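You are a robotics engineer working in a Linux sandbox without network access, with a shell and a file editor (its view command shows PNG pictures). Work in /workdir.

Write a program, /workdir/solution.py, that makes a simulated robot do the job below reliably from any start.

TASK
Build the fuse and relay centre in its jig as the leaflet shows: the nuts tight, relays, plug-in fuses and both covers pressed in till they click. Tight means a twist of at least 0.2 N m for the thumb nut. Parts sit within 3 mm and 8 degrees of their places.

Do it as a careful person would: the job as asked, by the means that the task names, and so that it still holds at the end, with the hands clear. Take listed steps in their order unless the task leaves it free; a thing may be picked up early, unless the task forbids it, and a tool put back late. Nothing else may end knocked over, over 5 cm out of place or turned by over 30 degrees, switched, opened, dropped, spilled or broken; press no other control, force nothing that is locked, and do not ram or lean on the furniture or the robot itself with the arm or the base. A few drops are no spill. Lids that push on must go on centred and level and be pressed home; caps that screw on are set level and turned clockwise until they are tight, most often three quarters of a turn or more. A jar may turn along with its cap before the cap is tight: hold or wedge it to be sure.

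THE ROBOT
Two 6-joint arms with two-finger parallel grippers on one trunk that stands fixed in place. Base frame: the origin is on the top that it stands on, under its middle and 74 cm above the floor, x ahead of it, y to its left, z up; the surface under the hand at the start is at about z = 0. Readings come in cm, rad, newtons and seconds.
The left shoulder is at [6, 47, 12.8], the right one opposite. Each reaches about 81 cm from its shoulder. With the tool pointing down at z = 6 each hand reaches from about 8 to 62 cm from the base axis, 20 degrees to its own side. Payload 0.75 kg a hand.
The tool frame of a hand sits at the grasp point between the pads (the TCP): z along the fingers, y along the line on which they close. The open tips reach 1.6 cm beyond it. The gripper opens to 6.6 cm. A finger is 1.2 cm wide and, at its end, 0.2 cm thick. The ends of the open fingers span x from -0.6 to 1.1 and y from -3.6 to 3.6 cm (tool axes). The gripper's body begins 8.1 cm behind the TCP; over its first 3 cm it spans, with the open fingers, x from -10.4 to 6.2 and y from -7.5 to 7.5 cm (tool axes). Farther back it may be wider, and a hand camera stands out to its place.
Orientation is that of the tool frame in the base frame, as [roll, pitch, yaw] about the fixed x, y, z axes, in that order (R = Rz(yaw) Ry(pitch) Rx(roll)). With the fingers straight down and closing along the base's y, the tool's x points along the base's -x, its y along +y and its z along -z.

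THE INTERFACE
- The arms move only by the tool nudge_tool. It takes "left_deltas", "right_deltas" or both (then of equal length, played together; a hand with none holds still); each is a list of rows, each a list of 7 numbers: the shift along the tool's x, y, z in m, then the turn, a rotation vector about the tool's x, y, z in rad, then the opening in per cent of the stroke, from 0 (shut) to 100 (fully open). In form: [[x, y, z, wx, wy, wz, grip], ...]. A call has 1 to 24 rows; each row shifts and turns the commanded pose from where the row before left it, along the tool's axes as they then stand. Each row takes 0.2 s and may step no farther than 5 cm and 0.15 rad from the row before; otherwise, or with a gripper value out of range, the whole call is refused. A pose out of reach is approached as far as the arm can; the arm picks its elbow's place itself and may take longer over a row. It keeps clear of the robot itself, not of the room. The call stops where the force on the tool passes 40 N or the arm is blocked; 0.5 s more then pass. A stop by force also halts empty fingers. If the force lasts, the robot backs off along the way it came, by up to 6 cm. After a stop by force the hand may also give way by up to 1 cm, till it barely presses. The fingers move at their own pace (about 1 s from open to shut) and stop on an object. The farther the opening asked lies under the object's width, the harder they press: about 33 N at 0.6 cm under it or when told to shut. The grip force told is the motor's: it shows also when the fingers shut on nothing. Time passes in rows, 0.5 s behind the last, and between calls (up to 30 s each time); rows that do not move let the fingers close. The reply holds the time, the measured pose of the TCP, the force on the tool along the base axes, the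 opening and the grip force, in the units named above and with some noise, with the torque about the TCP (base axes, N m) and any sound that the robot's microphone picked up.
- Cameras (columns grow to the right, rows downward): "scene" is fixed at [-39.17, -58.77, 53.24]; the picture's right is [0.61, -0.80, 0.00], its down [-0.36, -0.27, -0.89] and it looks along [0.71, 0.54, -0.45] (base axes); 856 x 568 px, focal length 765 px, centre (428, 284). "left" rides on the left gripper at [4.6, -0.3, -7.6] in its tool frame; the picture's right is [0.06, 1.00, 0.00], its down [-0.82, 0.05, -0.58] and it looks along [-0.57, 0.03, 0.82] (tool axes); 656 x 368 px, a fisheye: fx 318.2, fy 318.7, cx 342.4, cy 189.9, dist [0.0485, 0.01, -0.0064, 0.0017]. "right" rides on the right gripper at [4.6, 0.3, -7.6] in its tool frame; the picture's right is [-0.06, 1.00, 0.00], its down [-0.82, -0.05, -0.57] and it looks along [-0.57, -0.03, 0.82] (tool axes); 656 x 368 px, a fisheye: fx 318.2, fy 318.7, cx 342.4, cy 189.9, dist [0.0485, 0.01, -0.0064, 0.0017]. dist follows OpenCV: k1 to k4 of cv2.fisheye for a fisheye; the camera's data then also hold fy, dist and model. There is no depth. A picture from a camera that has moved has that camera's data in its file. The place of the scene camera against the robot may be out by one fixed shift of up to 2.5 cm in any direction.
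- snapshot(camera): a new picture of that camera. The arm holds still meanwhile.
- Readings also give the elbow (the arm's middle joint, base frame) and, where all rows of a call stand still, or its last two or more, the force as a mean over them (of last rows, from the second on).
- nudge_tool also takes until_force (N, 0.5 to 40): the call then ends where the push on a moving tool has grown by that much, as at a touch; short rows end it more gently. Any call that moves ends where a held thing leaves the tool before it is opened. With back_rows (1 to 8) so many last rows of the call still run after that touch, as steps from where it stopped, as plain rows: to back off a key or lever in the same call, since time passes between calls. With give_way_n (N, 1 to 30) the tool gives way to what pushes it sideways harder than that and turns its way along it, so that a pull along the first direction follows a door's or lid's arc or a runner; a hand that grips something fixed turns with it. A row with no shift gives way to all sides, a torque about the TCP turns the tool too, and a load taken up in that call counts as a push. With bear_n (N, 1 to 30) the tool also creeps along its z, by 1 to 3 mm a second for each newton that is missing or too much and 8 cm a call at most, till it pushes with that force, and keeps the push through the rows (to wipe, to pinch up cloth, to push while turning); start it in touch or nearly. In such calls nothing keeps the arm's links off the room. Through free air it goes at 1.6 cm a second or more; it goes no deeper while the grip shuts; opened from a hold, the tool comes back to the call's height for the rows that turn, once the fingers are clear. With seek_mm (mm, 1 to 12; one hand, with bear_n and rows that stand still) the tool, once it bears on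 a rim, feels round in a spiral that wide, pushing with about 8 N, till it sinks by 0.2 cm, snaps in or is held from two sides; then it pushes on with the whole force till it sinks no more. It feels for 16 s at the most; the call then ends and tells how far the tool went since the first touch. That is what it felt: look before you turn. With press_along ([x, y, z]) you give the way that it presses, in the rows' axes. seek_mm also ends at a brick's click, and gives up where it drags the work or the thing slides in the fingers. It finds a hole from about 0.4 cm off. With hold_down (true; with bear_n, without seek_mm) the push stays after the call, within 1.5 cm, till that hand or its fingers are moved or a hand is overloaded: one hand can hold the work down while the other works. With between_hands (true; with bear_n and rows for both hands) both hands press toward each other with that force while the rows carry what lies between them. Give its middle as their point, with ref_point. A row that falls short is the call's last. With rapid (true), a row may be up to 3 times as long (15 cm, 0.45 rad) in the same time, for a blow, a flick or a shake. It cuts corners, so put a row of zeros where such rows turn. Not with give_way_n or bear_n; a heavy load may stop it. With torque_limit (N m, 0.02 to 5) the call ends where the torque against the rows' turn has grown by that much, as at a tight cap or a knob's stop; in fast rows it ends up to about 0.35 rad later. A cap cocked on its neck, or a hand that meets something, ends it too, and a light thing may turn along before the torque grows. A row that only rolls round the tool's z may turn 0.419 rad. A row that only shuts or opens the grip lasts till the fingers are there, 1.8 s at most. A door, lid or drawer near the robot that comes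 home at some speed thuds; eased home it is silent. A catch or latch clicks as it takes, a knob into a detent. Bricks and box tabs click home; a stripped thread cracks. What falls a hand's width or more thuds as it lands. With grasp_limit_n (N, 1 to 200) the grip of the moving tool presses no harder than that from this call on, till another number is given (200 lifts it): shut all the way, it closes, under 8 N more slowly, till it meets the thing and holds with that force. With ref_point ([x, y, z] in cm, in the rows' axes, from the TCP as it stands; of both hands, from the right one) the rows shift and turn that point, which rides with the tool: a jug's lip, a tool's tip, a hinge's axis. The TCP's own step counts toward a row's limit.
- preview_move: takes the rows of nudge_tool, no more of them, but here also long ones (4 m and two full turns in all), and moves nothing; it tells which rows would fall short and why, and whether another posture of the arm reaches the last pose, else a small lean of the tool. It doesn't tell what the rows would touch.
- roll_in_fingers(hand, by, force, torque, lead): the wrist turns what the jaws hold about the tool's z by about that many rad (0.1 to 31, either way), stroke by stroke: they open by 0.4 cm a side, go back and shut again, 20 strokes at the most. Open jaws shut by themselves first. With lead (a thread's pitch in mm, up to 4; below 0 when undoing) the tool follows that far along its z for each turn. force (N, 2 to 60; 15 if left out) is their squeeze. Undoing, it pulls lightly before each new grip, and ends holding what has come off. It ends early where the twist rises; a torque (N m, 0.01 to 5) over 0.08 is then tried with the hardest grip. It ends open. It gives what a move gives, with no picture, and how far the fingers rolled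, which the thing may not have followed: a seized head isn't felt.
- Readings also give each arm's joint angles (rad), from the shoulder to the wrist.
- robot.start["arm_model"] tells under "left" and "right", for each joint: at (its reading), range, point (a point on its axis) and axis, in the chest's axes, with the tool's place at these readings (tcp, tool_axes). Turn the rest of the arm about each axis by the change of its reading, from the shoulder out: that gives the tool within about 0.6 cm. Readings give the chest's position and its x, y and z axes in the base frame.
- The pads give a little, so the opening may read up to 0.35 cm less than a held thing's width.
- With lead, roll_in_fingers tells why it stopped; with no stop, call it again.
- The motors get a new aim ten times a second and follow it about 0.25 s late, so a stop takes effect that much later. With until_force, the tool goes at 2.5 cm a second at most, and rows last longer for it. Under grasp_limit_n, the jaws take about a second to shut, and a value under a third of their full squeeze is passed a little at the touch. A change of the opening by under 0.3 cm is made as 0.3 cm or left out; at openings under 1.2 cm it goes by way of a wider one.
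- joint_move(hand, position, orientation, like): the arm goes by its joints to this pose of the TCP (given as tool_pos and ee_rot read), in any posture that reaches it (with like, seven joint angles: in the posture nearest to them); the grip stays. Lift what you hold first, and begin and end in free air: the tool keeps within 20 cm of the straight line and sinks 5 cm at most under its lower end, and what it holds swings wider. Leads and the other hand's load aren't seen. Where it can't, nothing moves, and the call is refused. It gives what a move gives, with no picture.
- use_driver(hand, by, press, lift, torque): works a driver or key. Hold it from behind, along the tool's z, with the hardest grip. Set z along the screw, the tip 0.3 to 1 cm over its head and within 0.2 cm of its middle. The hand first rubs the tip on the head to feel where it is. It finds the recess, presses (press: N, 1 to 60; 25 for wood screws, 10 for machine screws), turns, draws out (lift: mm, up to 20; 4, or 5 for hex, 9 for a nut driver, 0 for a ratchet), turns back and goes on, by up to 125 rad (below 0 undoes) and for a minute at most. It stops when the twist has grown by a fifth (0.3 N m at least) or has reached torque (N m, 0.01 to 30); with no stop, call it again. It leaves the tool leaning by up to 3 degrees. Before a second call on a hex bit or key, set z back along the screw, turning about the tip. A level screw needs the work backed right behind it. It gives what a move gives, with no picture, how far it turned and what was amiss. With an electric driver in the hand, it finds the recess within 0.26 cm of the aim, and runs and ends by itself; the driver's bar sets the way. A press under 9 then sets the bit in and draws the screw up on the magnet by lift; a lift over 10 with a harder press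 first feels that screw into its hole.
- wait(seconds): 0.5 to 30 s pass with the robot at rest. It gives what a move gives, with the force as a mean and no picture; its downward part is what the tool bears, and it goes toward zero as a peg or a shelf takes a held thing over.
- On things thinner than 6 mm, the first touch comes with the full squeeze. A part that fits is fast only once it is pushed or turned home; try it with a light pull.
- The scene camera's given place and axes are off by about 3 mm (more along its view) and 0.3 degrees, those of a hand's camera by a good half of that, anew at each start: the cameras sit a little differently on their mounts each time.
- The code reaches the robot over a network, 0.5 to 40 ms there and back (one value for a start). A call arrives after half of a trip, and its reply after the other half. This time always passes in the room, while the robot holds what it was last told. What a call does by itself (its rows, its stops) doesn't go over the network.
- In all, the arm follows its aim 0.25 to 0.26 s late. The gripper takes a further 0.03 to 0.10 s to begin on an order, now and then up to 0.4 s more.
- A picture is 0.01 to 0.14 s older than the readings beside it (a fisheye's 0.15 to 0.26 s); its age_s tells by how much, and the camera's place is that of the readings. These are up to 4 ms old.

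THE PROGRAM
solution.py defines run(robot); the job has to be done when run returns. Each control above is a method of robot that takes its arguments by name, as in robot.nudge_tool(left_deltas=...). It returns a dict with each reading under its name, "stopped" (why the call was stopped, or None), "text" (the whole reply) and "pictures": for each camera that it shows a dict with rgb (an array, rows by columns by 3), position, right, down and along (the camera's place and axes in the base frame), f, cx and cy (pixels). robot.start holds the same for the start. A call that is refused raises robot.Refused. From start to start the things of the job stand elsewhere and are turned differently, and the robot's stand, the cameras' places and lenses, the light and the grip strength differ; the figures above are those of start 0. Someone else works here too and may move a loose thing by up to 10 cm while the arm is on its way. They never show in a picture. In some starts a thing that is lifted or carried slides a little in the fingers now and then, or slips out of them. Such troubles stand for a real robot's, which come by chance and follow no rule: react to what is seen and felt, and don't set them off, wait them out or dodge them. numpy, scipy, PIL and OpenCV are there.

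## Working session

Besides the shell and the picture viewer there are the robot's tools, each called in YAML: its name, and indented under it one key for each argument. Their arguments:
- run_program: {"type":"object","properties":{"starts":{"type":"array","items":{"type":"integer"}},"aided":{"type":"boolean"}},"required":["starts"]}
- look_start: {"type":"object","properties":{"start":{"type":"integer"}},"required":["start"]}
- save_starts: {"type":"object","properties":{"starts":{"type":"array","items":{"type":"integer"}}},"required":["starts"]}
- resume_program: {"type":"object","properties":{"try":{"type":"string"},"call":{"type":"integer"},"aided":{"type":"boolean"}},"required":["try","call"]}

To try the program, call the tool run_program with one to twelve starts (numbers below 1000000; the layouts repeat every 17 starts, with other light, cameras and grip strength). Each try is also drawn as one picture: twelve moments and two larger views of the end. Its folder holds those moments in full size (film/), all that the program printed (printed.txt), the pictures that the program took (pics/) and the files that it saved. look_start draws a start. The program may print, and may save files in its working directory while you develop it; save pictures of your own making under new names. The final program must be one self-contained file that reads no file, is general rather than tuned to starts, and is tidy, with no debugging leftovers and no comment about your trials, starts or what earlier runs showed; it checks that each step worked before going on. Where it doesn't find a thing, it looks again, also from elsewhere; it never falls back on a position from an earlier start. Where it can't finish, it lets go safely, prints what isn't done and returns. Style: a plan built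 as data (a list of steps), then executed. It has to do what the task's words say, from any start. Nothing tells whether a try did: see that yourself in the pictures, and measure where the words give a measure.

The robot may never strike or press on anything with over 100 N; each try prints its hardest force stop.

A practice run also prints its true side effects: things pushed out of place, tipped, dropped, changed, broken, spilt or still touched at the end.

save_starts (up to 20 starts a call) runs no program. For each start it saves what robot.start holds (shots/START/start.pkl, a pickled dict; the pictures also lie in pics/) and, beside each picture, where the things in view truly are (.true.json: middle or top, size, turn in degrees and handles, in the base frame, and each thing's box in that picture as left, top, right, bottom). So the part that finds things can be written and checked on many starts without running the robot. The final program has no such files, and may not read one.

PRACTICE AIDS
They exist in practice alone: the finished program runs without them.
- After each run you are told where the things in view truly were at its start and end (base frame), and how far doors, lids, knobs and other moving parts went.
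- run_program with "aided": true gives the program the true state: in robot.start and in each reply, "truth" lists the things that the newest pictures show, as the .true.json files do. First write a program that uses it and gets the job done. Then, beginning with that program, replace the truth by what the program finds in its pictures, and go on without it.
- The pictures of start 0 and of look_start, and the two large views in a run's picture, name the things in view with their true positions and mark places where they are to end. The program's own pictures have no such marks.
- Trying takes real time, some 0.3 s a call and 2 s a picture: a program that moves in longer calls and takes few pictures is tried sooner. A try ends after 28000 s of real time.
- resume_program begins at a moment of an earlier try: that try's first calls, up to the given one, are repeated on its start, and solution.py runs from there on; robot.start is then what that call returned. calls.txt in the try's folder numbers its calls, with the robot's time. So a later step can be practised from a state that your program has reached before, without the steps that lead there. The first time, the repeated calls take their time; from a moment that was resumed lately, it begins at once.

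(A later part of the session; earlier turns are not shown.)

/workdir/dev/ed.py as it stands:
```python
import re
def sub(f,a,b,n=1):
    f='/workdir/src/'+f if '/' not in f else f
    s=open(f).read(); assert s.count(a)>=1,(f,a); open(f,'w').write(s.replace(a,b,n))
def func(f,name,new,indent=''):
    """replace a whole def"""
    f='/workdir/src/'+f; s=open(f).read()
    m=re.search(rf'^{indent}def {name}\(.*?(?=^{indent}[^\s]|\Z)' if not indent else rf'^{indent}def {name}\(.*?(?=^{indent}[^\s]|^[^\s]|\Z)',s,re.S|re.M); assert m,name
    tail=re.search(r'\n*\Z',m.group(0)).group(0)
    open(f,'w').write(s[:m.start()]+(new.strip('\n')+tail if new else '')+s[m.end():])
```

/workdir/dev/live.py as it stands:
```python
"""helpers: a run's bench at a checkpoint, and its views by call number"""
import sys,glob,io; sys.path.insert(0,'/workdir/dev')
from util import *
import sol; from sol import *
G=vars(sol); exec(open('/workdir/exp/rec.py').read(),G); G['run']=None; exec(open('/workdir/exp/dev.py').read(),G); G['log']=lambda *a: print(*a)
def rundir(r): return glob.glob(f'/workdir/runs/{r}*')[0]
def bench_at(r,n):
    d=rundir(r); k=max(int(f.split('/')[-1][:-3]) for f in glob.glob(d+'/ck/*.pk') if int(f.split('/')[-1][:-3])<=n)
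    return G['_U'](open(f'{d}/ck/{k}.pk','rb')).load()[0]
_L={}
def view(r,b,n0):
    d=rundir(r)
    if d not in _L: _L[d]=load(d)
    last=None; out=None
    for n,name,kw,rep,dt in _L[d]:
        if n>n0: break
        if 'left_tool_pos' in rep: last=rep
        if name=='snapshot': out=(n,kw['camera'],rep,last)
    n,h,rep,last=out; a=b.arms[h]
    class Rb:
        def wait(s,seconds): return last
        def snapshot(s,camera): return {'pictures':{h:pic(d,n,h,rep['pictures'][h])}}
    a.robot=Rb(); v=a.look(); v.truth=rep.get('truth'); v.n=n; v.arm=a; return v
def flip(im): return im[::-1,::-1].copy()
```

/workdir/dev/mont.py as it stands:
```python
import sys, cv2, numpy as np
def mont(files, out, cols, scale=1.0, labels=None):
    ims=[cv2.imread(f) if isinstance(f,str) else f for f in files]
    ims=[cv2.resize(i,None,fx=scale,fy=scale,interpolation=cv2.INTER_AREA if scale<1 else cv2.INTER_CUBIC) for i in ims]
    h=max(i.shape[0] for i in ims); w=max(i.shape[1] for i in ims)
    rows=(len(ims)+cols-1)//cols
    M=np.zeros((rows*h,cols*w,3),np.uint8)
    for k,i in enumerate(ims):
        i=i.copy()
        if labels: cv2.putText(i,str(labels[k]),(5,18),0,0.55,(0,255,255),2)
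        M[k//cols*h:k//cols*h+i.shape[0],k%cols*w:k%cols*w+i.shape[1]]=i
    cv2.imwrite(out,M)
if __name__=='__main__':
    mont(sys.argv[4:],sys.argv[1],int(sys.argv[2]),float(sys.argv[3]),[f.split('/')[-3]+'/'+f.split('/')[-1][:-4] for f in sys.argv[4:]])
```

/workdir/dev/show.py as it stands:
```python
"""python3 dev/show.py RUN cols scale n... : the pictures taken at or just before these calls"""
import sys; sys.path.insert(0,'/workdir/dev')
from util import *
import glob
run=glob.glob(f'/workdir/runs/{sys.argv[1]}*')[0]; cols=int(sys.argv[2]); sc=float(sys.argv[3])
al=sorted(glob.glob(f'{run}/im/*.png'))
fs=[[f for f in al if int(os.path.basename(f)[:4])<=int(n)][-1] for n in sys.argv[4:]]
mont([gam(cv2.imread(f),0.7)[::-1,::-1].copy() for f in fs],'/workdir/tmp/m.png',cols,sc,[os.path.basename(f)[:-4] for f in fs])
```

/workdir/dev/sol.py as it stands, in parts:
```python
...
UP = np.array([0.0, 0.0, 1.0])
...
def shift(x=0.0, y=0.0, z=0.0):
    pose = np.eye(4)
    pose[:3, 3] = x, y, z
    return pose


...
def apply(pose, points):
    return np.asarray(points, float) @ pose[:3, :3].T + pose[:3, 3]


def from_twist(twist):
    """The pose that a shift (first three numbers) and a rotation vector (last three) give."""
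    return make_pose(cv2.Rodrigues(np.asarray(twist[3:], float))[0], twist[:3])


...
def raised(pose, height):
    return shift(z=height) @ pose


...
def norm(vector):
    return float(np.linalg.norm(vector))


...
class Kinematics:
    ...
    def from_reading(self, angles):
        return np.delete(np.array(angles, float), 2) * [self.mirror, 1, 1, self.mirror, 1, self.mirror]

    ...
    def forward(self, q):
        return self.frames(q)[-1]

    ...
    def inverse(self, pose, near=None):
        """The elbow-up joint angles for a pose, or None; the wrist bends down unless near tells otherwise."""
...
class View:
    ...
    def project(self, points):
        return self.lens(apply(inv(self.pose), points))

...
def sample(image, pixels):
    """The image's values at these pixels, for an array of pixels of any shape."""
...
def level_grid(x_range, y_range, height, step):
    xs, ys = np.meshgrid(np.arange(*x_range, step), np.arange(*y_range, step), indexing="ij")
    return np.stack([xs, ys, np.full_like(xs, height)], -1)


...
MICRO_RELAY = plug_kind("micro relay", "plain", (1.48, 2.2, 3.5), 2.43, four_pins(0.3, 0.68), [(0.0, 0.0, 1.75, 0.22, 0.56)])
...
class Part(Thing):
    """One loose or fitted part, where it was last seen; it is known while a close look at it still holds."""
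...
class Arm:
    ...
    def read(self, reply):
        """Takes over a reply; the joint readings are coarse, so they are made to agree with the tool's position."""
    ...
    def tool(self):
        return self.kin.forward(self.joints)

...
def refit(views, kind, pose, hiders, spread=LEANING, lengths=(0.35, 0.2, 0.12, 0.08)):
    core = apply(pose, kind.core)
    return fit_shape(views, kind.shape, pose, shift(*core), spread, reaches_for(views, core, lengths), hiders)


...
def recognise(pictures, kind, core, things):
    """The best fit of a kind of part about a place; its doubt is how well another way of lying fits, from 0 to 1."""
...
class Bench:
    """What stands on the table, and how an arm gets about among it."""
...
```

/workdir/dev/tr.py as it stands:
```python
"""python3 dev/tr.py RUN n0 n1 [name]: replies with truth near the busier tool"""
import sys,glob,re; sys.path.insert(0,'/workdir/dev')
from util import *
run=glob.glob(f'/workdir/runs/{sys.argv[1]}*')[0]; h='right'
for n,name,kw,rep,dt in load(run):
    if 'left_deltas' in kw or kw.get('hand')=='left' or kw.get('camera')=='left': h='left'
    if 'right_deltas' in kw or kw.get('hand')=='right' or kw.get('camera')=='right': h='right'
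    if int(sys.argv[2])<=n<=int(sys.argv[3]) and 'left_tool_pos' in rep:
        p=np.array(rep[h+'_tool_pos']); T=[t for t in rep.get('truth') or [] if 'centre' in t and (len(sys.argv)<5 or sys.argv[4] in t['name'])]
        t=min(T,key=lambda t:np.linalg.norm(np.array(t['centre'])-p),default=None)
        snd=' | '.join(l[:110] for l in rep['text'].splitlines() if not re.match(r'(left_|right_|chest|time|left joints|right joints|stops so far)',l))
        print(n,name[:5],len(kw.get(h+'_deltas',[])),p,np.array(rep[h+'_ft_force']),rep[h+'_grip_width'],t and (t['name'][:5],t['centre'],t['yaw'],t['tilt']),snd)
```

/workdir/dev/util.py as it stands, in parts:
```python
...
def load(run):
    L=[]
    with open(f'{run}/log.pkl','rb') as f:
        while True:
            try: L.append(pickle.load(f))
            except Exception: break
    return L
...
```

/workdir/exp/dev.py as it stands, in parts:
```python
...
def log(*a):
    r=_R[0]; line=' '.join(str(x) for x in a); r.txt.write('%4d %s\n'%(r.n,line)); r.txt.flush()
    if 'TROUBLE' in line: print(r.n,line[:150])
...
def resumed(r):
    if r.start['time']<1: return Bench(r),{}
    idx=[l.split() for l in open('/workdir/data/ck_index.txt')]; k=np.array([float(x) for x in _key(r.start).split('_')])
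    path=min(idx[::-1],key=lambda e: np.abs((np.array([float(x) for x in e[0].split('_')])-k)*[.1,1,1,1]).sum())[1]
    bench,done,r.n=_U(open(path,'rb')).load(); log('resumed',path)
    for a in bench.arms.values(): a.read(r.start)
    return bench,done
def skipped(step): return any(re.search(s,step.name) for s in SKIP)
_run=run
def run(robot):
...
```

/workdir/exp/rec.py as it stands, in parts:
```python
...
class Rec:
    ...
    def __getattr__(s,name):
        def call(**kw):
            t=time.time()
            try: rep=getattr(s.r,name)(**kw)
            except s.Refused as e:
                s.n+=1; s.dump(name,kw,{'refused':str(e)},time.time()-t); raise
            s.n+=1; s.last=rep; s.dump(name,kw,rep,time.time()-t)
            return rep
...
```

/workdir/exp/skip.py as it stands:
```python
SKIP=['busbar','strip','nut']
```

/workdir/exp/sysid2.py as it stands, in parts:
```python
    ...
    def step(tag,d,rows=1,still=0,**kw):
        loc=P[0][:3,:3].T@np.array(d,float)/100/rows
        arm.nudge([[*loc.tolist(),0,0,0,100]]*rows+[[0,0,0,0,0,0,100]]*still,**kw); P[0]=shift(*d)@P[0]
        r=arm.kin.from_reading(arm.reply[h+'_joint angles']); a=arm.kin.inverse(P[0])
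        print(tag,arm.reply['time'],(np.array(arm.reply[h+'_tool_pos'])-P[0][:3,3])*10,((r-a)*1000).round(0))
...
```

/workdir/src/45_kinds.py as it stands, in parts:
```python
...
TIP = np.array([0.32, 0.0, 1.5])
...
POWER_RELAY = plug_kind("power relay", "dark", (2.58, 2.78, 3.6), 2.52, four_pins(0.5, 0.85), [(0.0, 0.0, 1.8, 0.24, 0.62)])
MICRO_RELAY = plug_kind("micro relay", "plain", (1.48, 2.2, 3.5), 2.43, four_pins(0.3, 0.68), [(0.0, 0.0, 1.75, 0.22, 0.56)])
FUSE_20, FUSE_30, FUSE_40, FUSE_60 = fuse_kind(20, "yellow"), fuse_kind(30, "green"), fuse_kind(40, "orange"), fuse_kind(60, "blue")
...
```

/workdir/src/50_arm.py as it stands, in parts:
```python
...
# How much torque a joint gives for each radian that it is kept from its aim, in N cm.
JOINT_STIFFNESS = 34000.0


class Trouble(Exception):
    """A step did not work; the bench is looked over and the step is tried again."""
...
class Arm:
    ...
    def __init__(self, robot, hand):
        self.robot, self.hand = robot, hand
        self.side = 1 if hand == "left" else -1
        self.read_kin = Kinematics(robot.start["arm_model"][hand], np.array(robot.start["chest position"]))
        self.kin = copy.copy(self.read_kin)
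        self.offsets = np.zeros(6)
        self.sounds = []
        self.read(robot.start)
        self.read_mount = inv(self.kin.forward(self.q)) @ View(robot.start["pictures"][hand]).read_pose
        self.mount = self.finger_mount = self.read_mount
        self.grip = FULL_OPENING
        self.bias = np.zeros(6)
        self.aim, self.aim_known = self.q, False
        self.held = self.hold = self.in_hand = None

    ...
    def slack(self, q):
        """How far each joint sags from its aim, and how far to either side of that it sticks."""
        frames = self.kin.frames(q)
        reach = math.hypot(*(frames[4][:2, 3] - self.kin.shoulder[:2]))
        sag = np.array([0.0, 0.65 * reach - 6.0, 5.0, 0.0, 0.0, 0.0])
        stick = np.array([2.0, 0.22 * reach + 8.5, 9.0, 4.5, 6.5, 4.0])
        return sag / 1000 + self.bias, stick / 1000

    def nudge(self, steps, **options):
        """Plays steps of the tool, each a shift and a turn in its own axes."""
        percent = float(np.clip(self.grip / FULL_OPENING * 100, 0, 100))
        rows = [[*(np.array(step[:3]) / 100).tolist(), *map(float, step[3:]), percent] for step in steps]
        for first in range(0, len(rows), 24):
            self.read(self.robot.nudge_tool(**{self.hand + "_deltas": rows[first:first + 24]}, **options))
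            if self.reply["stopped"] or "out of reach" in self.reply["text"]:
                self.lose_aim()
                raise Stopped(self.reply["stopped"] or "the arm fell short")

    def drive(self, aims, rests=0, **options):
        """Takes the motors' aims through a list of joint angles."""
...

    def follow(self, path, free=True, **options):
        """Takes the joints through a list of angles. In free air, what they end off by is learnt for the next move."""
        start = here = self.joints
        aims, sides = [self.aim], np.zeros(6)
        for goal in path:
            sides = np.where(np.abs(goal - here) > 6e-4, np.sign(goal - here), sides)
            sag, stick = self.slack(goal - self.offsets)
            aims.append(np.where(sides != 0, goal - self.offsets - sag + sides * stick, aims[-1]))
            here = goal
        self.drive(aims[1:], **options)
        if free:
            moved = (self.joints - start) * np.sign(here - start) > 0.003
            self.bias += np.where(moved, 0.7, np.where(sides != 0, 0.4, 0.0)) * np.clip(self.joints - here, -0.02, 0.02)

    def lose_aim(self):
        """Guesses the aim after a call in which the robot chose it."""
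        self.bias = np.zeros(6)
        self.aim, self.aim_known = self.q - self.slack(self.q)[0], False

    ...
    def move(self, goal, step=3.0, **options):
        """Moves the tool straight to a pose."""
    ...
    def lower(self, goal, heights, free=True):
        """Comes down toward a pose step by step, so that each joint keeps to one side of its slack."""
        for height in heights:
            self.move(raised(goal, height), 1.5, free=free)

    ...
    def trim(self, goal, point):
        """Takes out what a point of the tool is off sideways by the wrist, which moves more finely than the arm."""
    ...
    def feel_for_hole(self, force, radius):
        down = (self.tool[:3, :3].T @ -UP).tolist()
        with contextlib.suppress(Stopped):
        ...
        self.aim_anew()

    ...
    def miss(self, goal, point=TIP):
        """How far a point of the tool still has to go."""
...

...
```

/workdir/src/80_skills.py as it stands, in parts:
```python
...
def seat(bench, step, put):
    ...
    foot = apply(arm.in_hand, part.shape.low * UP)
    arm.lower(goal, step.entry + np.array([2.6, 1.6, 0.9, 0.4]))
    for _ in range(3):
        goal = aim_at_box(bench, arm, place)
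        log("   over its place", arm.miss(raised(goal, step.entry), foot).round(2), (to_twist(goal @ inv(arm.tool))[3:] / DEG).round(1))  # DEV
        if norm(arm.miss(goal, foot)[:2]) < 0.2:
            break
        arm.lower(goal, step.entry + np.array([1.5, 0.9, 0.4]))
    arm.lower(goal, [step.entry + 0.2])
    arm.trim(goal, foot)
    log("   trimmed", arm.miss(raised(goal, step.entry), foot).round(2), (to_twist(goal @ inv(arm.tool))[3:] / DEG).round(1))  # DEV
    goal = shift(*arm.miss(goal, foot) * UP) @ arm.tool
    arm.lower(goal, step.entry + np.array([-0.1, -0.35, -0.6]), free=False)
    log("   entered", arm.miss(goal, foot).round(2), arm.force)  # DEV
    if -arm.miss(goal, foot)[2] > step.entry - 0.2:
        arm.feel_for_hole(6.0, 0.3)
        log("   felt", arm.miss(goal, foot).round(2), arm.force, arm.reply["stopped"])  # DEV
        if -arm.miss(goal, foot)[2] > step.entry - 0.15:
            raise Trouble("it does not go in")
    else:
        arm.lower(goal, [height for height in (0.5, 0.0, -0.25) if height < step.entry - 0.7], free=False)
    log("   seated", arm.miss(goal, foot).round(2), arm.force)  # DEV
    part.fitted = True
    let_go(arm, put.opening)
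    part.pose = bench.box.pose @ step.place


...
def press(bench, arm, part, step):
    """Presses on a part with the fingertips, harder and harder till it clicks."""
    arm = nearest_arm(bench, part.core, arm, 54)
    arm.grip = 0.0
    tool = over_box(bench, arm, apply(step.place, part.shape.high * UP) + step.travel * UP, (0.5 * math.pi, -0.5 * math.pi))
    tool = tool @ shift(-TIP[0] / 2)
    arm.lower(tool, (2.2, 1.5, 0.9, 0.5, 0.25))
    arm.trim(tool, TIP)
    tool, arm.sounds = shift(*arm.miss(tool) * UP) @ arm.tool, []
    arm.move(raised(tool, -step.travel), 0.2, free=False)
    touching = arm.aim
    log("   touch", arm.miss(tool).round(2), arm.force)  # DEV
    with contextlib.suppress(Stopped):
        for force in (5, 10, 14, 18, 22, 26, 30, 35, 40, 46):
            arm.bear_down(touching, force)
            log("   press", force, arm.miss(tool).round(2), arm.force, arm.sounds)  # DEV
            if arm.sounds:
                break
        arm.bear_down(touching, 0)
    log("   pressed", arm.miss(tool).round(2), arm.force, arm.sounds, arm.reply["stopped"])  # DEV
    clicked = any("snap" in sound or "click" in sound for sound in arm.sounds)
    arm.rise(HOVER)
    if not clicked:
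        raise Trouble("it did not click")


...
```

```bash
cd /workdir; export OMP_NUM_THREADS=1; python3 - <<'EOF'
import sys; sys.path.insert(0,'dev')
from ed import *
sub('exp/rec.py',"s.n+=1; s.last=rep;","s.n+=1; s.last=rep if 'time' in rep else s.last;")
sub('exp/dev.py',"    for a in bench.arms.values(): a.read(r.start)\n","    for a in bench.arms.values(): a.read(r.start)\n    for p in bench.parts: p.__dict__={**vars(Part(p.kind,p.pose)),**vars(p)}\n    bench.__dict__={**vars(Bench.__new__(Bench)),**vars(bench)}\n")
EOF
grep -v stock runs/031_start0/log.txt | cut -c1-150; python3 dev/tr.py 031 284 325 micro | cut -c1-150 | grep -v "wait"
```

```text
 236 resumed /workdir/runs/030_start0/ck/236.pk
 237 CKPT micro relay, far row t=388 cpu=1 real=1
 245   examine micro relay 2 [10.09 -3.75  0.83] up [-1.    0.01  0.03] score 0.52 doubt 0.43 odd 0.00
 245   push micro relay [-0.7 -3.9  0. ]
 249    last look 0.54 (was 0.52) seen 88 [0.01 0.01 0.03]
 255    at grip [-0.1   0.03  0.12] [ 0.4 -4.   5.2]
 256    pushed [-0.02  0.18  0.18] [0.9 8.6 0.7]
 264   examine micro relay 2 [10.53 -7.43  0.78] up [-1.   -0.01  0.01] score 0.52 doubt 0.49 odd 0.00
 264   move True right cost 1.88 tilts 52 38 width 2.2 [33.7 -1.8  5.3]
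 267    last look 0.36 (was 0.52) seen 65 [ 0.01 -0.02  0.01]
 273    at grip [-0.12 -0.13 -0.06] [ 0.5 -2.7  8.1]
 274    shut 2.08 2.2 [-0.29 -0.14 -0.07]
 277    in hand 0.57 seen 39 [-0.057 -0.054 -0.05  -0.002 -0.012 -0.006]
 281    in hand 0.78 seen 28 [-0.009  0.019  0.025  0.001 -0.013 -0.002]
 281    box 0.63 seen 309 [-0.041 -0.055 -0.019 -0.002 -0.     0.001]
 287    in hand 0.82 seen 28 [-0.011  0.021  0.026  0.001 -0.001  0.   ]
 287    box 0.64 seen 163 [-0.028 -0.02  -0.022  0.005  0.003 -0.003]
 287    over its place [-0.02  0.09 -0.33] [0.4 0.1 0.1]
 292    trimmed [ 0.02  0.05 -0.12] [-0.7 -1.3  0.5]
 295    entered [-0.1  -0.04 -0.36] [ 0.1 -2.   9.2]
 297    felt [-0.09 -0.13 -0.15] [1.6 1.3 1.2] None
 297    seated [-0.09 -0.13 -0.15] [1.6 1.3 1.2]
 302    box 0.70 seen 387 [ 0.009 -0.021 -0.063 -0.006 -0.004 -0.001]
 302    measure micro relay, far row [ 0.08 -0.14  0.66] angle 2.3 score 0.87 seen 33
 306    box 0.68 seen 238 [ 0.043  0.056  0.066 -0.    -0.003 -0.002]
 316    touch [-0.06 -0.26 -0.22] [ 4.   4.9 14.4]
 317    press 5 [-0.06 -0.27 -0.23] [ 0.9  2.4 14.7] []
 318    press 10 [-0.03 -0.23 -0.21] [-5.7 -7.7 13.1] []
 319    press 14 [ 0.   -0.25 -0.19] [-0.2 -1.4 17.5] []
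 320    press 18 [ 0.15 -0.21 -0.11] [ 3.6  5.5 24.3] []
 321    press 22 [ 0.3  -0.21  0.21] [ 1.   2.7 21.2] []
 322    press 26 [ 0.31 -0.19  0.21] [-1.   0.9 21.8] []
 323    press 30 [ 0.31 -0.18  0.25] [ 3.6  8.4 29. ] ['heard: snap']
 324    pressed [ 0.3  -0.26  0.28] [-4.  -2.4  4.3] ['heard: snap'] None
 326 CKPT micro relay, near row t=514 cpu=7 real=154
 332   examine micro relay 2 [21.77 -5.08  0.83] up [-1.   -0.02 -0.07] score 0.59 doubt 0.57 odd 0.00
 332   move False right cost 2.50 tilts 4 0 width 2.2 [ 38.9 -46.5   2.4]
 335    last look 0.55 (was 0.59) seen 106 [ 0.04  0.02 -0.  ]
 341    at grip [-0.   -0.07  0.08] [0.5 1.6 7.5]
 342    shut 2.08 2.2 [-0.15  0.03  0.07]
 345    in hand 0.52 seen 85 [ 0.067  0.023 -0.035 -0.002 -0.085  0.003]
 348    in hand 0.66 seen 82 [-0.003 -0.004  0.041 -0.002 -0.013  0.002]
 352    put down [-0.02  0.04 -0.05] [ 0.2 -1.3  6.3]
 357    lies 0.60
 357   move True right cost 1.81 tilts 52 38 width 2.2 [28.5 -1.8  5.3]
 361    last look 0.23 (was 0.60) seen 53 [-0.    0.04 -0.01]
284 nudge 1 [32.86 -2.04  6.36] [1.3 1.1 3. ] 2.08 ('micro', [33.1, -1.0, 5.3], -90.0, 1) 
285 nudge 1 [32.8  -2.13  5.86] [1.4 2.2 1.8] 2.08 ('micro', [33.1, -1.1, 4.8], -90.0, 1) 
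288 nudge 1 [32.9  -2.13  5.57] [-0.4 -0.6  2.6] 2.08 ('micro', [33.2, -1.1, 4.5], -90.0, 2) 
289 nudge 1 [32.88 -2.14  5.55] [1.9 3.2 3.1] 2.08 ('micro', [33.2, -1.1, 4.5], -90.0, 2) 
290 nudge 1 [32.86 -2.15  5.54] [0.6 0.  3. ] 2.08 ('micro', [33.1, -1.1, 4.5], -90.0, 2) 
291 nudge 1 [32.81 -2.16  5.53] [ 0.7 -0.4  2.9] 2.08 ('micro', [33.1, -1.1, 4.5], -90.0, 3) 
292 nudge 1 [32.81 -2.14  5.52] [ 1.7 -0.7  3.7] 2.08 ('micro', [33.1, -1.1, 4.5], -91.0, 3) 
293 nudge 1 [32.83 -2.1   5.47] [ 2.3 -1.1  6.4] 2.08 ('micro', [33.1, -1.0, 4.5], -90.0, 3) 
294 nudge 1 [32.87 -2.08  5.39] [ 0.7 -2.   7.2] 2.08 ('micro', [33.2, -1.0, 4.4], -91.0, 3) 
295 nudge 1 [32.87 -2.11  5.35] [ 0.1 -2.   9.2] 2.08 ('micro', [33.2, -1.0, 4.4], -91.0, 3) 
296 nudge 12 [32.76 -2.13  5.11] [ 4.6  1.2 13.7] 2.08 ('micro', [33.2, -1.1, 4.2], -91.0, 3) the right tool went since the first touch: [-0.04, -0.07
297 joint 0 [32.75 -2.12  5.11] [1.6 1.3 1.2] 2.08 ('micro', [33.2, -1.1, 4.2], -91.0, 3) 
298 nudge 1 [32.76 -2.17  5.06] [ 1.1  0.7 -0.5] 2.79 ('micro', [33.1, -1.1, 4.2], -90.0, 3) 
299 nudge 2 [32.73 -2.32  7.73] [-1.2 -0.2 -4.3] 2.79 ('micro', [33.1, -1.1, 4.2], -90.0, 3) 
300 nudge 1 [32.77 -2.35  7.78] [-0.4 -0.9 -4.5] 6.58 ('micro', [33.1, -1.1, 4.2], -90.0, 3) 
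303 nudge 24 [32.62 -0.54 13.08] [-5.  -9.6 -1.9] 0.0 ('micro', [33.1, -1.1, 4.2], -90.0, 3) 
304 nudge 5 [33.59 -1.19 10.56] [-6.3 -9.4 -3.9] 0.0 ('micro', [33.1, -1.1, 4.2], -90.0, 3) 
307 nudge 1 [33.62 -0.88  9.34] [1.8 1.7 2.9] 0.0 ('micro', [33.1, -1.1, 4.2], -90.0, 3) 
308 nudge 1 [33.44 -0.93  8.64] [ 6.9 11.3 -0.4] 0.0 ('micro', [33.1, -1.1, 4.2], -90.0, 3) 
309 nudge 1 [33.51 -0.91  8.27] [ 7.5 12.8  0.4] 0.0 ('micro', [33.1, -1.1, 4.2], -90.0, 3) 
310 nudge 1 [33.47 -1.09  7.72] [-0.1  0.   0.8] 0.0 ('micro', [33.1, -1.1, 4.2], -90.0, 3) 
311 nudge 1 [33.38 -0.87  7.8 ] [-5.4 -9.7 -1.3] 0.0 ('micro', [33.1, -1.1, 4.2], -90.0, 3) 
312 nudge 1 [33.63 -0.83  7.96] [ -6.1 -10.   -1. ] 0.0 ('micro', [33.1, -1.1, 4.2], -90.0, 3) 
313 nudge 1 [33.45 -0.99  7.98] [ -6.8 -11.7  -2.5] 0.0 ('micro', [33.1, -1.1, 4.2], -90.0, 3) 
314 nudge 1 [33.62 -0.98  7.96] [-5.8 -9.8 -0.9] 0.0 ('micro', [33.1, -1.1, 4.2], -90.0, 3) 
315 nudge 1 [33.58 -0.83  7.93] [-4.4 -7.2 -0.1] 0.0 ('micro', [33.1, -1.1, 4.2], -90.0, 3) 
316 nudge 6 [33.62 -0.6   7.56] [ 4.   4.9 14.4] 0.0 ('micro', [33.2, -1.0, 4.2], -90.0, 2) 
317 nudge 2 [33.62 -0.59  7.57] [ 0.9  2.4 14.7] 0.0 ('micro', [33.2, -1.0, 4.2], -90.0, 2) 
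318 nudge 2 [33.59 -0.63  7.56] [-5.7 -7.7 13.1] 0.0 ('micro', [33.1, -1.0, 4.2], -90.0, 2) 
319 nudge 2 [33.56 -0.61  7.53] [-0.2 -1.4 17.5] 0.0 ('micro', [33.1, -1.0, 4.1], -90.0, 1) 
320 nudge 2 [33.42 -0.65  7.45] [ 3.6  5.5 24.3] 0.0 ('micro', [33.1, -1.0, 4.0], -90.0, 2) 
321 nudge 2 [33.27 -0.66  7.13] [ 1.   2.7 21.2] 0.0 ('micro', [33.0, -1.0, 3.7], -90.0, 5) 
322 nudge 2 [33.26 -0.67  7.13] [-1.   0.9 21.8] 0.0 ('micro', [33.0, -1.0, 3.7], -90.0, 5) 
323 nudge 2 [33.26 -0.68  7.09] [ 3.6  8.4 29. ] 0.0 ('micro', [33.0, -1.0, 3.7], -90.0, 5) heard: snap
324 nudge 2 [33.28 -0.6   7.06] [-4.  -2.4  4.3] 0.0 ('micro', [33.0, -1.0, 3.7], -90.0, 5) 
325 nudge 2 [33.68 -0.72 10.22] [-1.1 -0.9 -4.4] 0.0 ('micro', [33.0, -1.0, 3.7], -90.0, 5) 
```

```bash
cd /workdir; export OMP_NUM_THREADS=1; cat > dev/aims.py <<'EOF'
"""python3 dev/aims.py RUN hand n0 n1: joint changes asked (mrad) and made"""
import sys; sys.path.insert(0,'/workdir/dev')
from live import *
r,h,n0,n1=sys.argv[1],sys.argv[2],int(sys.argv[3]),int(sys.argv[4])
a=bench_at(r,n0).arms[h]; k=a.read_kin; aim=None; q0=None
for n,name,kw,rep,dt in load(rundir(r)):
    if 'time' not in rep: continue
    if name=='joint_move' and kw['hand']==h: aim=k.from_reading(kw['like'])
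    a.read(rep)
    if aim is None: aim=a.aim
    if h+'_deltas' in kw:
        old=aim
        for row in kw[h+'_deltas']: aim=k.inverse(k.forward(aim)@from_twist([*(100*np.array(row[:3])),*row[3:6]]),aim)
        if n0<=n<=n1: print(n,'ask',np.round(1000*(aim-old)).astype(int),'made',np.round(1000*(a.q-q0)).astype(int),'q-aim',np.round(1000*(a.q-aim)).astype(int), a.q.round(2) if n==n0 else '')
    q0=a.q
EOF
python3 dev/aims.py 031 right 303 325; python3 dev/aims.py 031 right 284 295;  python3 dev/show.py 031 2 1 267 361
```

```text
303 ask [  155   250  -705  -749   774 -2013] made [  154   216  -707  -749   775 -2003] q-aim [-2  7 14  0 -1  3] [ 1.02  0.57  1.06  0.09  1.4  -0.19]
304 ask [  28  121 -129 -135  140 -364] made [  27  118 -129 -133  136 -369] q-aim [-3  4 13  3 -5 -2] 
307 ask [  4  14  24  -2 -32  17] made [  3  20   4  -3 -21  12] q-aim [-3 11 -8  2  7 -7] 
308 ask [  0 -42  21  10 -21  -9] made [  0   0  24   5 -20  -1] q-aim [-3 53 -6 -3  7  0] 
309 ask [  0   0  14 -12 -18   0] made [  0  -1  14  -3 -19  -4] q-aim [-2 52 -6  5  6 -4] 
310 ask [  0  44  10   0 -11   8] made [  1  -1  20  -6 -15  11] q-aim [-1  7  5 -1  2 -1] 
311 ask [ -4   3 -20  13  -4 -13] made [ -1   1  -4  11  -3 -11] q-aim [ 2  5 21 -3  4  1] 
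312 ask [  0   0   0 -15   0   0] made [-1  1 -6 -8 -1  0] q-aim [ 2  5 14  4  4  1] 
313 ask [ 0  0  0 11 20  0] made [ 0  1 -2  4 14  0] q-aim [ 2  6 12 -3 -3  1] 
314 ask [  0   0   0 -10 -15   0] made [-1  2 -2 -4 -3  0] q-aim [ 0  8 10  3 10  1] 
315 ask [ 0  0  0 13  0  0] made [ 0  2 -3  5 -3  0] q-aim [ 1 10  7 -6  7  1] 
316 ask [  0   8  28   0 -31   0] made [  0  -6  23   4 -37   0] q-aim [ 1 -4  2 -2  1  1] 
317 ask [0 8 4 0 0 0] made [ 0 -2  4  0 -4  0] q-aim [  1 -14   1  -2  -3   1] 
318 ask [0 8 4 0 0 0] made [ 0  1 -2  0  4  2] q-aim [  1 -21  -5  -1   1   3] 
319 ask [0 6 4 0 0 0] made [ 0  0  2  2 -2  0] q-aim [  1 -28  -7   0  -1   3] 
320 ask [0 6 4 0 0 0] made [ 2 -2  6  0 -1  0] q-aim [  3 -36  -5   0  -2   3] 
321 ask [0 6 4 0 0 0] made [  1  -1  12   3 -10  -2] q-aim [  4 -43   4   3 -12   1] 
322 ask [0 6 3 0 0 0] made [ 1  1 -1 -2  2  0] q-aim [  5 -49  -1   2 -10   1] 
323 ask [0 6 4 0 0 0] made [ 0  0  2  0 -2  0] q-aim [  4 -55  -3   2 -12   1] 
324 ask [  0 -48 -27   0   0   0] made [  0   9 -16   2  13  -3] q-aim [ 4  2  8  4  1 -2] 
325 ask [  0 -60 -89   0  95   0] made [ -5 -11 -85  -6  95  -2] q-aim [-1 50 11 -2  2 -4] 
284 ask [  0   9  11  16 -17 -22] made [ -1   8  12  14 -18 -19] q-aim [-1  3 -6 -3  9  2] [0.88 0.4  1.73 0.74 0.63 1.88]
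285 ask [  0   9   6  15 -10 -19] made [  0   5  11  16 -13 -17] q-aim [-2  0 -1 -2  6  4] 
288 ask [ -4   4   6  24  -8 -23] made [ -4   6   1  19   0 -23] q-aim [-2  3 -4 -5 10  2] 
289 ask [ 0  0  0  8 18  0] made [-2  1  1  9  2 -5] q-aim [-4  3 -3 -4 -6 -3] 
290 ask [0 0 0 9 1 0] made [-1  0  1  5  0  0] q-aim [-4  3 -2 -8 -6 -3] 
291 ask [0 0 0 7 0 0] made [-4  2  0 16  8 -9] q-aim [ -8   5  -2   1   1 -12] 
292 ask [  0   0   0   9 -13   0] made [ 0  0  2  7 -4 -2] q-aim [ -8   5   1  -1  11 -14] 
293 ask [  0   7   6   7  -4 -24] made [  0   0   4  12  -8 -21] q-aim [ -8  -1  -1   5   8 -11] 
294 ask [ 0  5  0  7 -4 -1] made [ 1  1  1  2 -6  4] q-aim [-7 -5  0 -1  6 -6] 
295 ask [ -7   5   4   7   9 -17] made [-1  0  3  7 -2 -9] q-aim [-1 -9 -1 -2 -5  2] 
```

View /workdir/tmp/m.png

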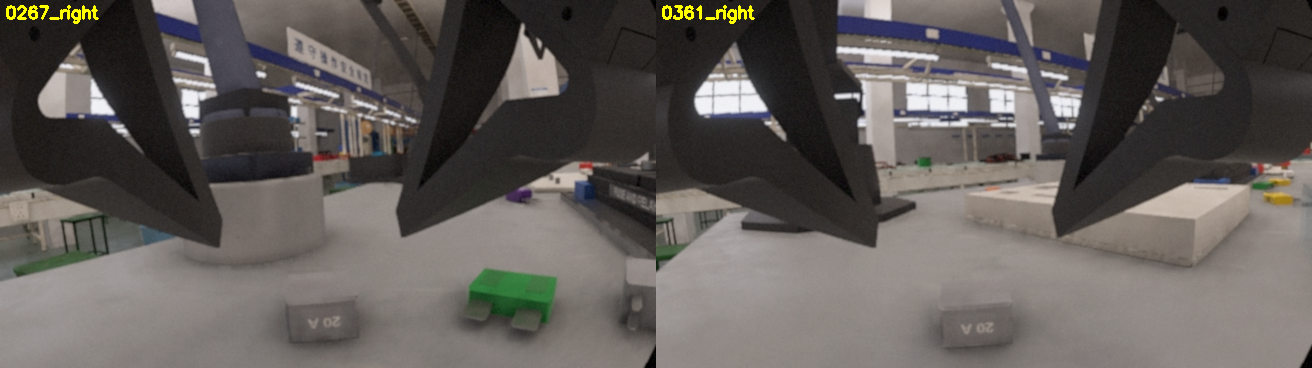

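```bash
cd /workdir; export OMP_NUM_THREADS=1; python3 - <<'EOF'
import sys; sys.path.insert(0,'/workdir/dev')
from live import *
for r,ns in (('031',(267,361,281)),('030',(290,301,287,278))):
  for n in ns:
    b=bench_at(r,n); v=view(r,b,n); g=v.grey
    t=min([t for t in v.truth or [] if 'micro' in t['name']],key=lambda t:norm(np.array(t['centre'])-v.tool[:3,3]),default=None)
    if t is None: print(n,'no truth'); continue
    c=v.project(np.array(t['centre'])+(.55,0,0)).astype(int); w=g[max(0,c[1]-45):c[1]+45,c[0]-45:c[0]+45]
    print(n,c,np.percentile(w,(5,15,50,97,99.5)))
EOF
cat dev/util.py | head -40
```

```text
267 [340  66] [ 47.  55.  77. 101. 104.]
361 [338  62] [ 54.  63.  93. 116. 118.]
281 [342 149] [ 10.    19.    50.   116.03 145.  ]
290 [341  61] [ 51.  57.  88. 108. 109.]
301 [342  71] [ 52.  60.  91. 114. 116.]
287 [340  83] [ 65.     73.     96.    106.    115.505]
278 [347 150] [ 19.  45.  77. 103. 127.]
import pickle,sys,os,cv2,numpy as np
sys.path.insert(0,'/workdir/dev')
from mont import mont
np.set_printoptions(precision=3,suppress=True,linewidth=200)
def load(run):
    L=[]
    with open(f'{run}/log.pkl','rb') as f:
        while True:
            try: L.append(pickle.load(f))
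            except Exception: break
    return L
def pic(run,n,cam,p):
    p=dict(p)
    f=f"{run}/{p['file']}" if 'file' in p else f"{run}/pics/{n:03d}_{cam}.png"
    p['rgb']=cv2.imread(f)[:,:,::-1].copy()
    return p
def gam(im,g=0.6): return (255*(im/255.)**g).astype(np.uint8)
def views(run,cams=('left','right')):
    from sol import View
    out=[];last=None
    for n,name,kw,rep,dt in load(run):
        if 'left_tool_pos' in rep: last=rep
        if name=='snapshot' and kw['camera'] in cams:
            c=kw['camera']; v=View(pic(run,n,c,rep['pictures'][c])); v.n=n; v.hand=c; v.rep=last; v.truth=rep.get('truth'); v.run=run
            out.append(v)
    return out
def ortho(v,T,xr,yr,z,step,grid=True,g=0.7):
    from sol import level_grid,sample,apply
    G=level_grid(xr,yr,z,step); px=v.project(apply(T,G))
    im=sample(v.image,px)*v.inside(px)[...,None]
    return gridded(gam(im[:,:,::-1],g),xr,yr,step) if grid else im
def gridded(im,xr,yr,step,every=1):
    im=np.ascontiguousarray(im[::-1,::-1]); H,W=im.shape[:2]
    for x in range(int(np.ceil(xr[0])),int(xr[1])+1,every):
        r=int(round(H-1-(x-xr[0])/step)); cv2.putText(im,str(x),(0,r+4),0,0.4,(0,255,255),1)
        for y in range(int(np.ceil(yr[0])),int(yr[1])+1,every):
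            c=int(round(W-1-(y-yr[0])/step)); cv2.circle(im,(c,r),1,(0,255,0),-1)
    for y in range(int(np.ceil(yr[0])),int(yr[1])+1,every):
        c=int(round(W-1-(y-yr[0])/step)); cv2.putText(im,str(y),(c-6,12),0,0.4,(0,255,255),1)
    return im
```

```bash
cd /workdir; export OMP_NUM_THREADS=1; python3 - <<'EOF'
import sys; sys.path.insert(0,'/workdir/dev')
from live import *
ims=[]
for r,n,x,y in (('031',361,38.5,-46.2),('030',301,38.5,-46.2),('031',267,10.5,-7.4)):
    b=bench_at(r,n); vs=[view(r,b,k) for k in ((357,) if n==361 else (295,298) if n==301 else (261,264))]
    f=recognise(vs,MICRO_RELAY,np.array([x,y,.8]),b.fixtures); v=view(r,b,n)
    for lengths in ((0.8, 0.5, 0.3, 0.15, 0.08), (0.3, 0.15, 0.08)):
        g=refit([v],MICRO_RELAY,f.pose,[],(0.25, 0.25, 0.08, 0.02, 0.02, 0.06),lengths); print(n,f.score,g.score,g.seen,(g.pose-f.pose)[:3,3])
    W=level_grid((-.9,.9),(-1.2,1.2),1.75,.01); im=sample(v.grey,v.project(apply(g.pose,W))); ims.append(cv2.cvtColor(np.uint8(np.clip(im*2,0,255)),cv2.COLOR_GRAY2BGR))
    hx,hy=.22,.56
    window = level_grid((-hx - 0.18, hx + 0.181), (-hy - 0.18, hy + 0.181), 0.0, 0.06).reshape(-1, 3); window-=window.mean(0); found=np.array([0,0,1.75])
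    for _ in range(3):
        values = sample(v.grey, v.project(apply(g.pose, found + window))); low, high = np.percentile(values, (15, 97))
        ink = np.clip(values - low - 0.25 * (high - low), 0, None) + 1e-6; found = found + ink @ window / ink.sum()
    print(low,high,found,np.sqrt(ink @ window[:, :2] ** 2 / ink.sum()) / (hx,hy))
mont(ims,'tmp/m.png',3,1.2)
EOF
```

```text
361 0.6144480511962773 0.20143206144236012 52.91255556482891 [ 0.143 -0.065 -0.038]
361 0.6144480511962773 0.20061532070134772 52.91248969360073 [ 0.142 -0.065 -0.038]
64.0 102.0 [0.13  0.053 1.75 ] [0.43  0.528]
301 0.49873886144951507 0.24774207062520007 52.96604605557648 [-0.031  0.066  0.   ]
301 0.49873886144951507 0.24820212215685056 52.96649595612842 [-0.03   0.066  0.   ]
60.0 97.0 [0.103 0.058 1.75 ] [0.45  0.542]
267 0.5170834012366171 0.35863296877557166 65.25365075330063 [ 0.011 -0.019  0.006]
267 0.5170834012366171 0.36520192914450345 65.26136214721578 [ 0.013 -0.02   0.007]
57.0 95.52999999999997 [ 0.003 -0.     1.75 ] [0.462 0.544]
```

View /workdir/tmp/m.png

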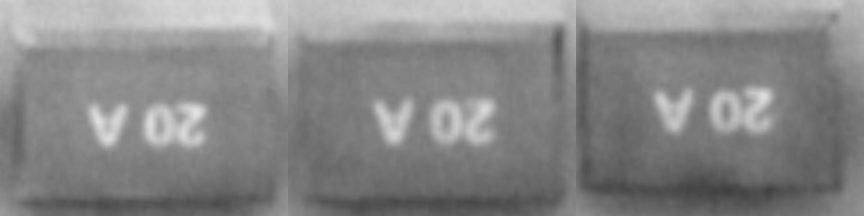

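```bash
cd /workdir; export OMP_NUM_THREADS=1; python3 - <<'EOF'
import sys; sys.path.insert(0,'dev')
from ed import *
sub('45_kinds.py',"1.75, 0.22, 0.56","1.75, 0.18, 0.5")
func('50_arm.py','trim','','    ')
func('50_arm.py','follow','''
    def follow(self, path, free=True, **options):
        """Takes the joints through a list of angles. In free air, what they end off by is learnt for the next move."""
        start = here = self.joints
        aims, driven = [self.aim], np.zeros(6, bool)
        for goal in path:
            moving = np.abs(goal - here) > np.where((goal - here) * self.sides < 0, LEAST_REVERSAL, 6e-4)
            self.sides, driven = np.where(moving, np.sign(goal - here), self.sides), driven | moving
            sag, stick = self.slack(goal - self.offsets)
            aims.append(np.where(driven, goal - self.offsets - sag + self.sides * stick, aims[-1]))
            here = np.where(moving, goal, here)
        self.drive(aims[1:], **options)
        if free:
            moved = (self.joints - start) * np.sign(here - start) > 0.003
            self.bias += np.where(moved, 0.7, 0.4 * driven) * np.clip(self.joints - path[-1], -0.02, 0.02)
''','    ')
sub('50_arm.py','''JOINT_STIFFNESS = 34000.0
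''','''JOINT_STIFFNESS = 34000.0
# Turning a joint back through its slack costs more accuracy than it gains, unless it is off by more than this.
LEAST_REVERSAL = np.array([1.0, 2.5, 2.0, 2.0, 2.0, 3.0]) / 1000
''')
sub('50_arm.py','''        self.bias = np.zeros(6)
        self.aim, self.aim_known = self.q, False
''','''        self.lose_aim()
''')
sub('50_arm.py','''        self.bias = np.zeros(6)
        self.aim, self.aim_known = self.q - ''','''        self.bias, self.sides = np.zeros(6), np.zeros(6)
        self.aim, self.aim_known = self.q - ''')
s=open('src/80_skills.py').read()
a=s.index('    arm.lower(goal, [step.entry + 0.2])'); b=s.index('    log("   seated"')
s=s[:a]+'''    arm.lower(goal, step.entry + np.array([0.15, -0.1, -0.35, -0.6]), free=False)
    left = -arm.miss(goal, foot)[2]
    log("   entered", arm.miss(goal, foot).round(2), arm.force)  # DEV
    if left > step.entry - 0.3:
        arm.feel_for_hole(6.0, 0.3)
        log("   felt", arm.miss(goal, foot).round(2), arm.force, arm.reply["stopped"])  # DEV
        if -arm.miss(goal, foot)[2] > max(step.entry - 0.2, left - 0.15):
            raise Trouble("it does not go in")
    else:
        arm.lower(goal, [height for height in (0.5, 0.0, -0.25) if height < step.entry - 0.7], free=False)
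'''+s[b:]
open('src/80_skills.py','w').write(s)
sub('80_skills.py','''    arm.lower(tool, (2.2, 1.5, 0.9, 0.5, 0.25))
    arm.trim(tool, TIP)
    tool, arm.sounds = shift(*arm.miss(tool) * UP) @ arm.tool, []
    arm.move(raised(tool, -step.travel), 0.2, free=False)
    touching = arm.aim
''','''    arm.lower(tool, (2.2, 1.5, 0.9, 0.5, 0.2))
    arm.move(raised(tool, -step.travel), 0.2, free=False)
    touching, arm.sounds = arm.aim, []
''')
sub('80_skills.py',"(5, 10, 14, 18, 22, 26, 30, 35, 40, 46)","(8, 15, 21, 26, 30, 34, 38, 43, 50)")
sub('exp/dev.py',"    for a in bench.arms.values(): a.read(r.start)\n","    for a in bench.arms.values(): a.read(r.start); a.sides=getattr(a,'sides',np.zeros(6))\n")
EOF
python3 dev/build.py exp/rec.py exp/dev.py exp/skip.py; timeout 200 python3 tmp/smoke.py 031_start0 326 2>&1 | tail -3; grep -n "326\|325" runs/031_start0/calls.txt | head
```

```text
2302 lines
wait
END t=514 calls=326 cpu=0 real=0
191:191 325.4 s nudge_tool
192:192 326.2 s nudge_tool
193:193 326.9 s nudge_tool
325:325 513.1 s nudge_tool
326:326 514.2 s wait
```

resume_program:
  try: "031_start0"
  call: 326
  aided: true

```text
start 0: the program ran to its end; ended at 1472 s after 769 calls; force stops 2, the hardest at 42 N; side effects: none; picture: runs/032_start0/film.png
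truly, at the start (base frame, cm): copper busbar middle [37.4, 42.6, 2.0], turned -53.0 degrees; strip fuse middle [18.1, 18.9, 0.7], turned -57.0 degrees; strip fuse middle [43.0, 19.3, 0.7], turned 100.0 degrees; power relay middle [40.2, -13.2, 1.5], turned 21.0 degrees; power relay middle [17.6, -14.7, 1.3], turned -61.0 degrees; micro relay middle [20.9, -5.7, 0.8], turned -111.0 degrees; micro relay middle [9.3, -3.5, 0.8], turned 91.0 degrees; plug-in fuse middle [44.0, -12.0, 0.5], turned 33.0 degrees; plug-in fuse middle [42.6, 6.3, 0.5], turned 58.0 degrees; plug-in fuse middle [40.8, 0.0, 0.5], turned -20.0 degrees; plug-in fuse middle [15.9, -5.3, 0.5], turned -105.0 degrees; plug-in fuse middle [4.8, -21.7, 0.5], turned -119.0 degrees; plug-in fuse middle [35.1, -18.1, 0.5], turned -27.0 degrees; thumb nut middle [41.4, 31.9, 1.9], turned 162.0 degrees; thumb nut middle [33.9, 48.7, 1.1], turned -123.0 degrees; thumb nut middle [9.7, 25.7, 1.1], turned -129.0 degrees
truly, at the end (base frame, cm): copper busbar middle [37.4, 42.6, 2.0], turned -53.0 degrees; strip fuse middle [18.1, 18.9, 0.7], turned -57.0 degrees; strip fuse middle [43.0, 19.3, 0.7], turned 100.0 degrees; power relay middle [27.9, 3.1, 3.7], turned -90.0 degrees; power relay middle [33.1, 3.1, 3.7], turned -90.0 degrees; micro relay middle [27.9, -1.1, 3.7], turned -90.0 degrees; micro relay middle [33.1, -1.1, 3.7], turned -90.0 degrees; plug-in fuse middle [33.1, -4.2, 3.4], turned -90.0 degrees; plug-in fuse middle [27.9, -6.8, 3.4], turned -90.0 degrees; plug-in fuse middle [33.1, -9.4, 3.4], turned -90.0 degrees; plug-in fuse middle [27.9, -4.2, 3.4], turned -90.0 degrees; plug-in fuse middle [33.1, -6.8, 3.4], turned -90.0 degrees; plug-in fuse middle [27.9, -9.4, 3.4], turned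 -90.0 degrees; thumb nut middle [41.4, 31.9, 1.9], turned 162.0 degrees; thumb nut middle [33.9, 48.7, 1.1], turned -123.0 degrees; thumb nut middle [9.7, 25.7, 1.1], turned -129.0 degrees
362   TROUBLE micro relay, near row it is no longer where it was
1024   TROUBLE socket cover it has slid too far in the fingers
END t=1472 calls=1095 cpu=28 real=1188
```

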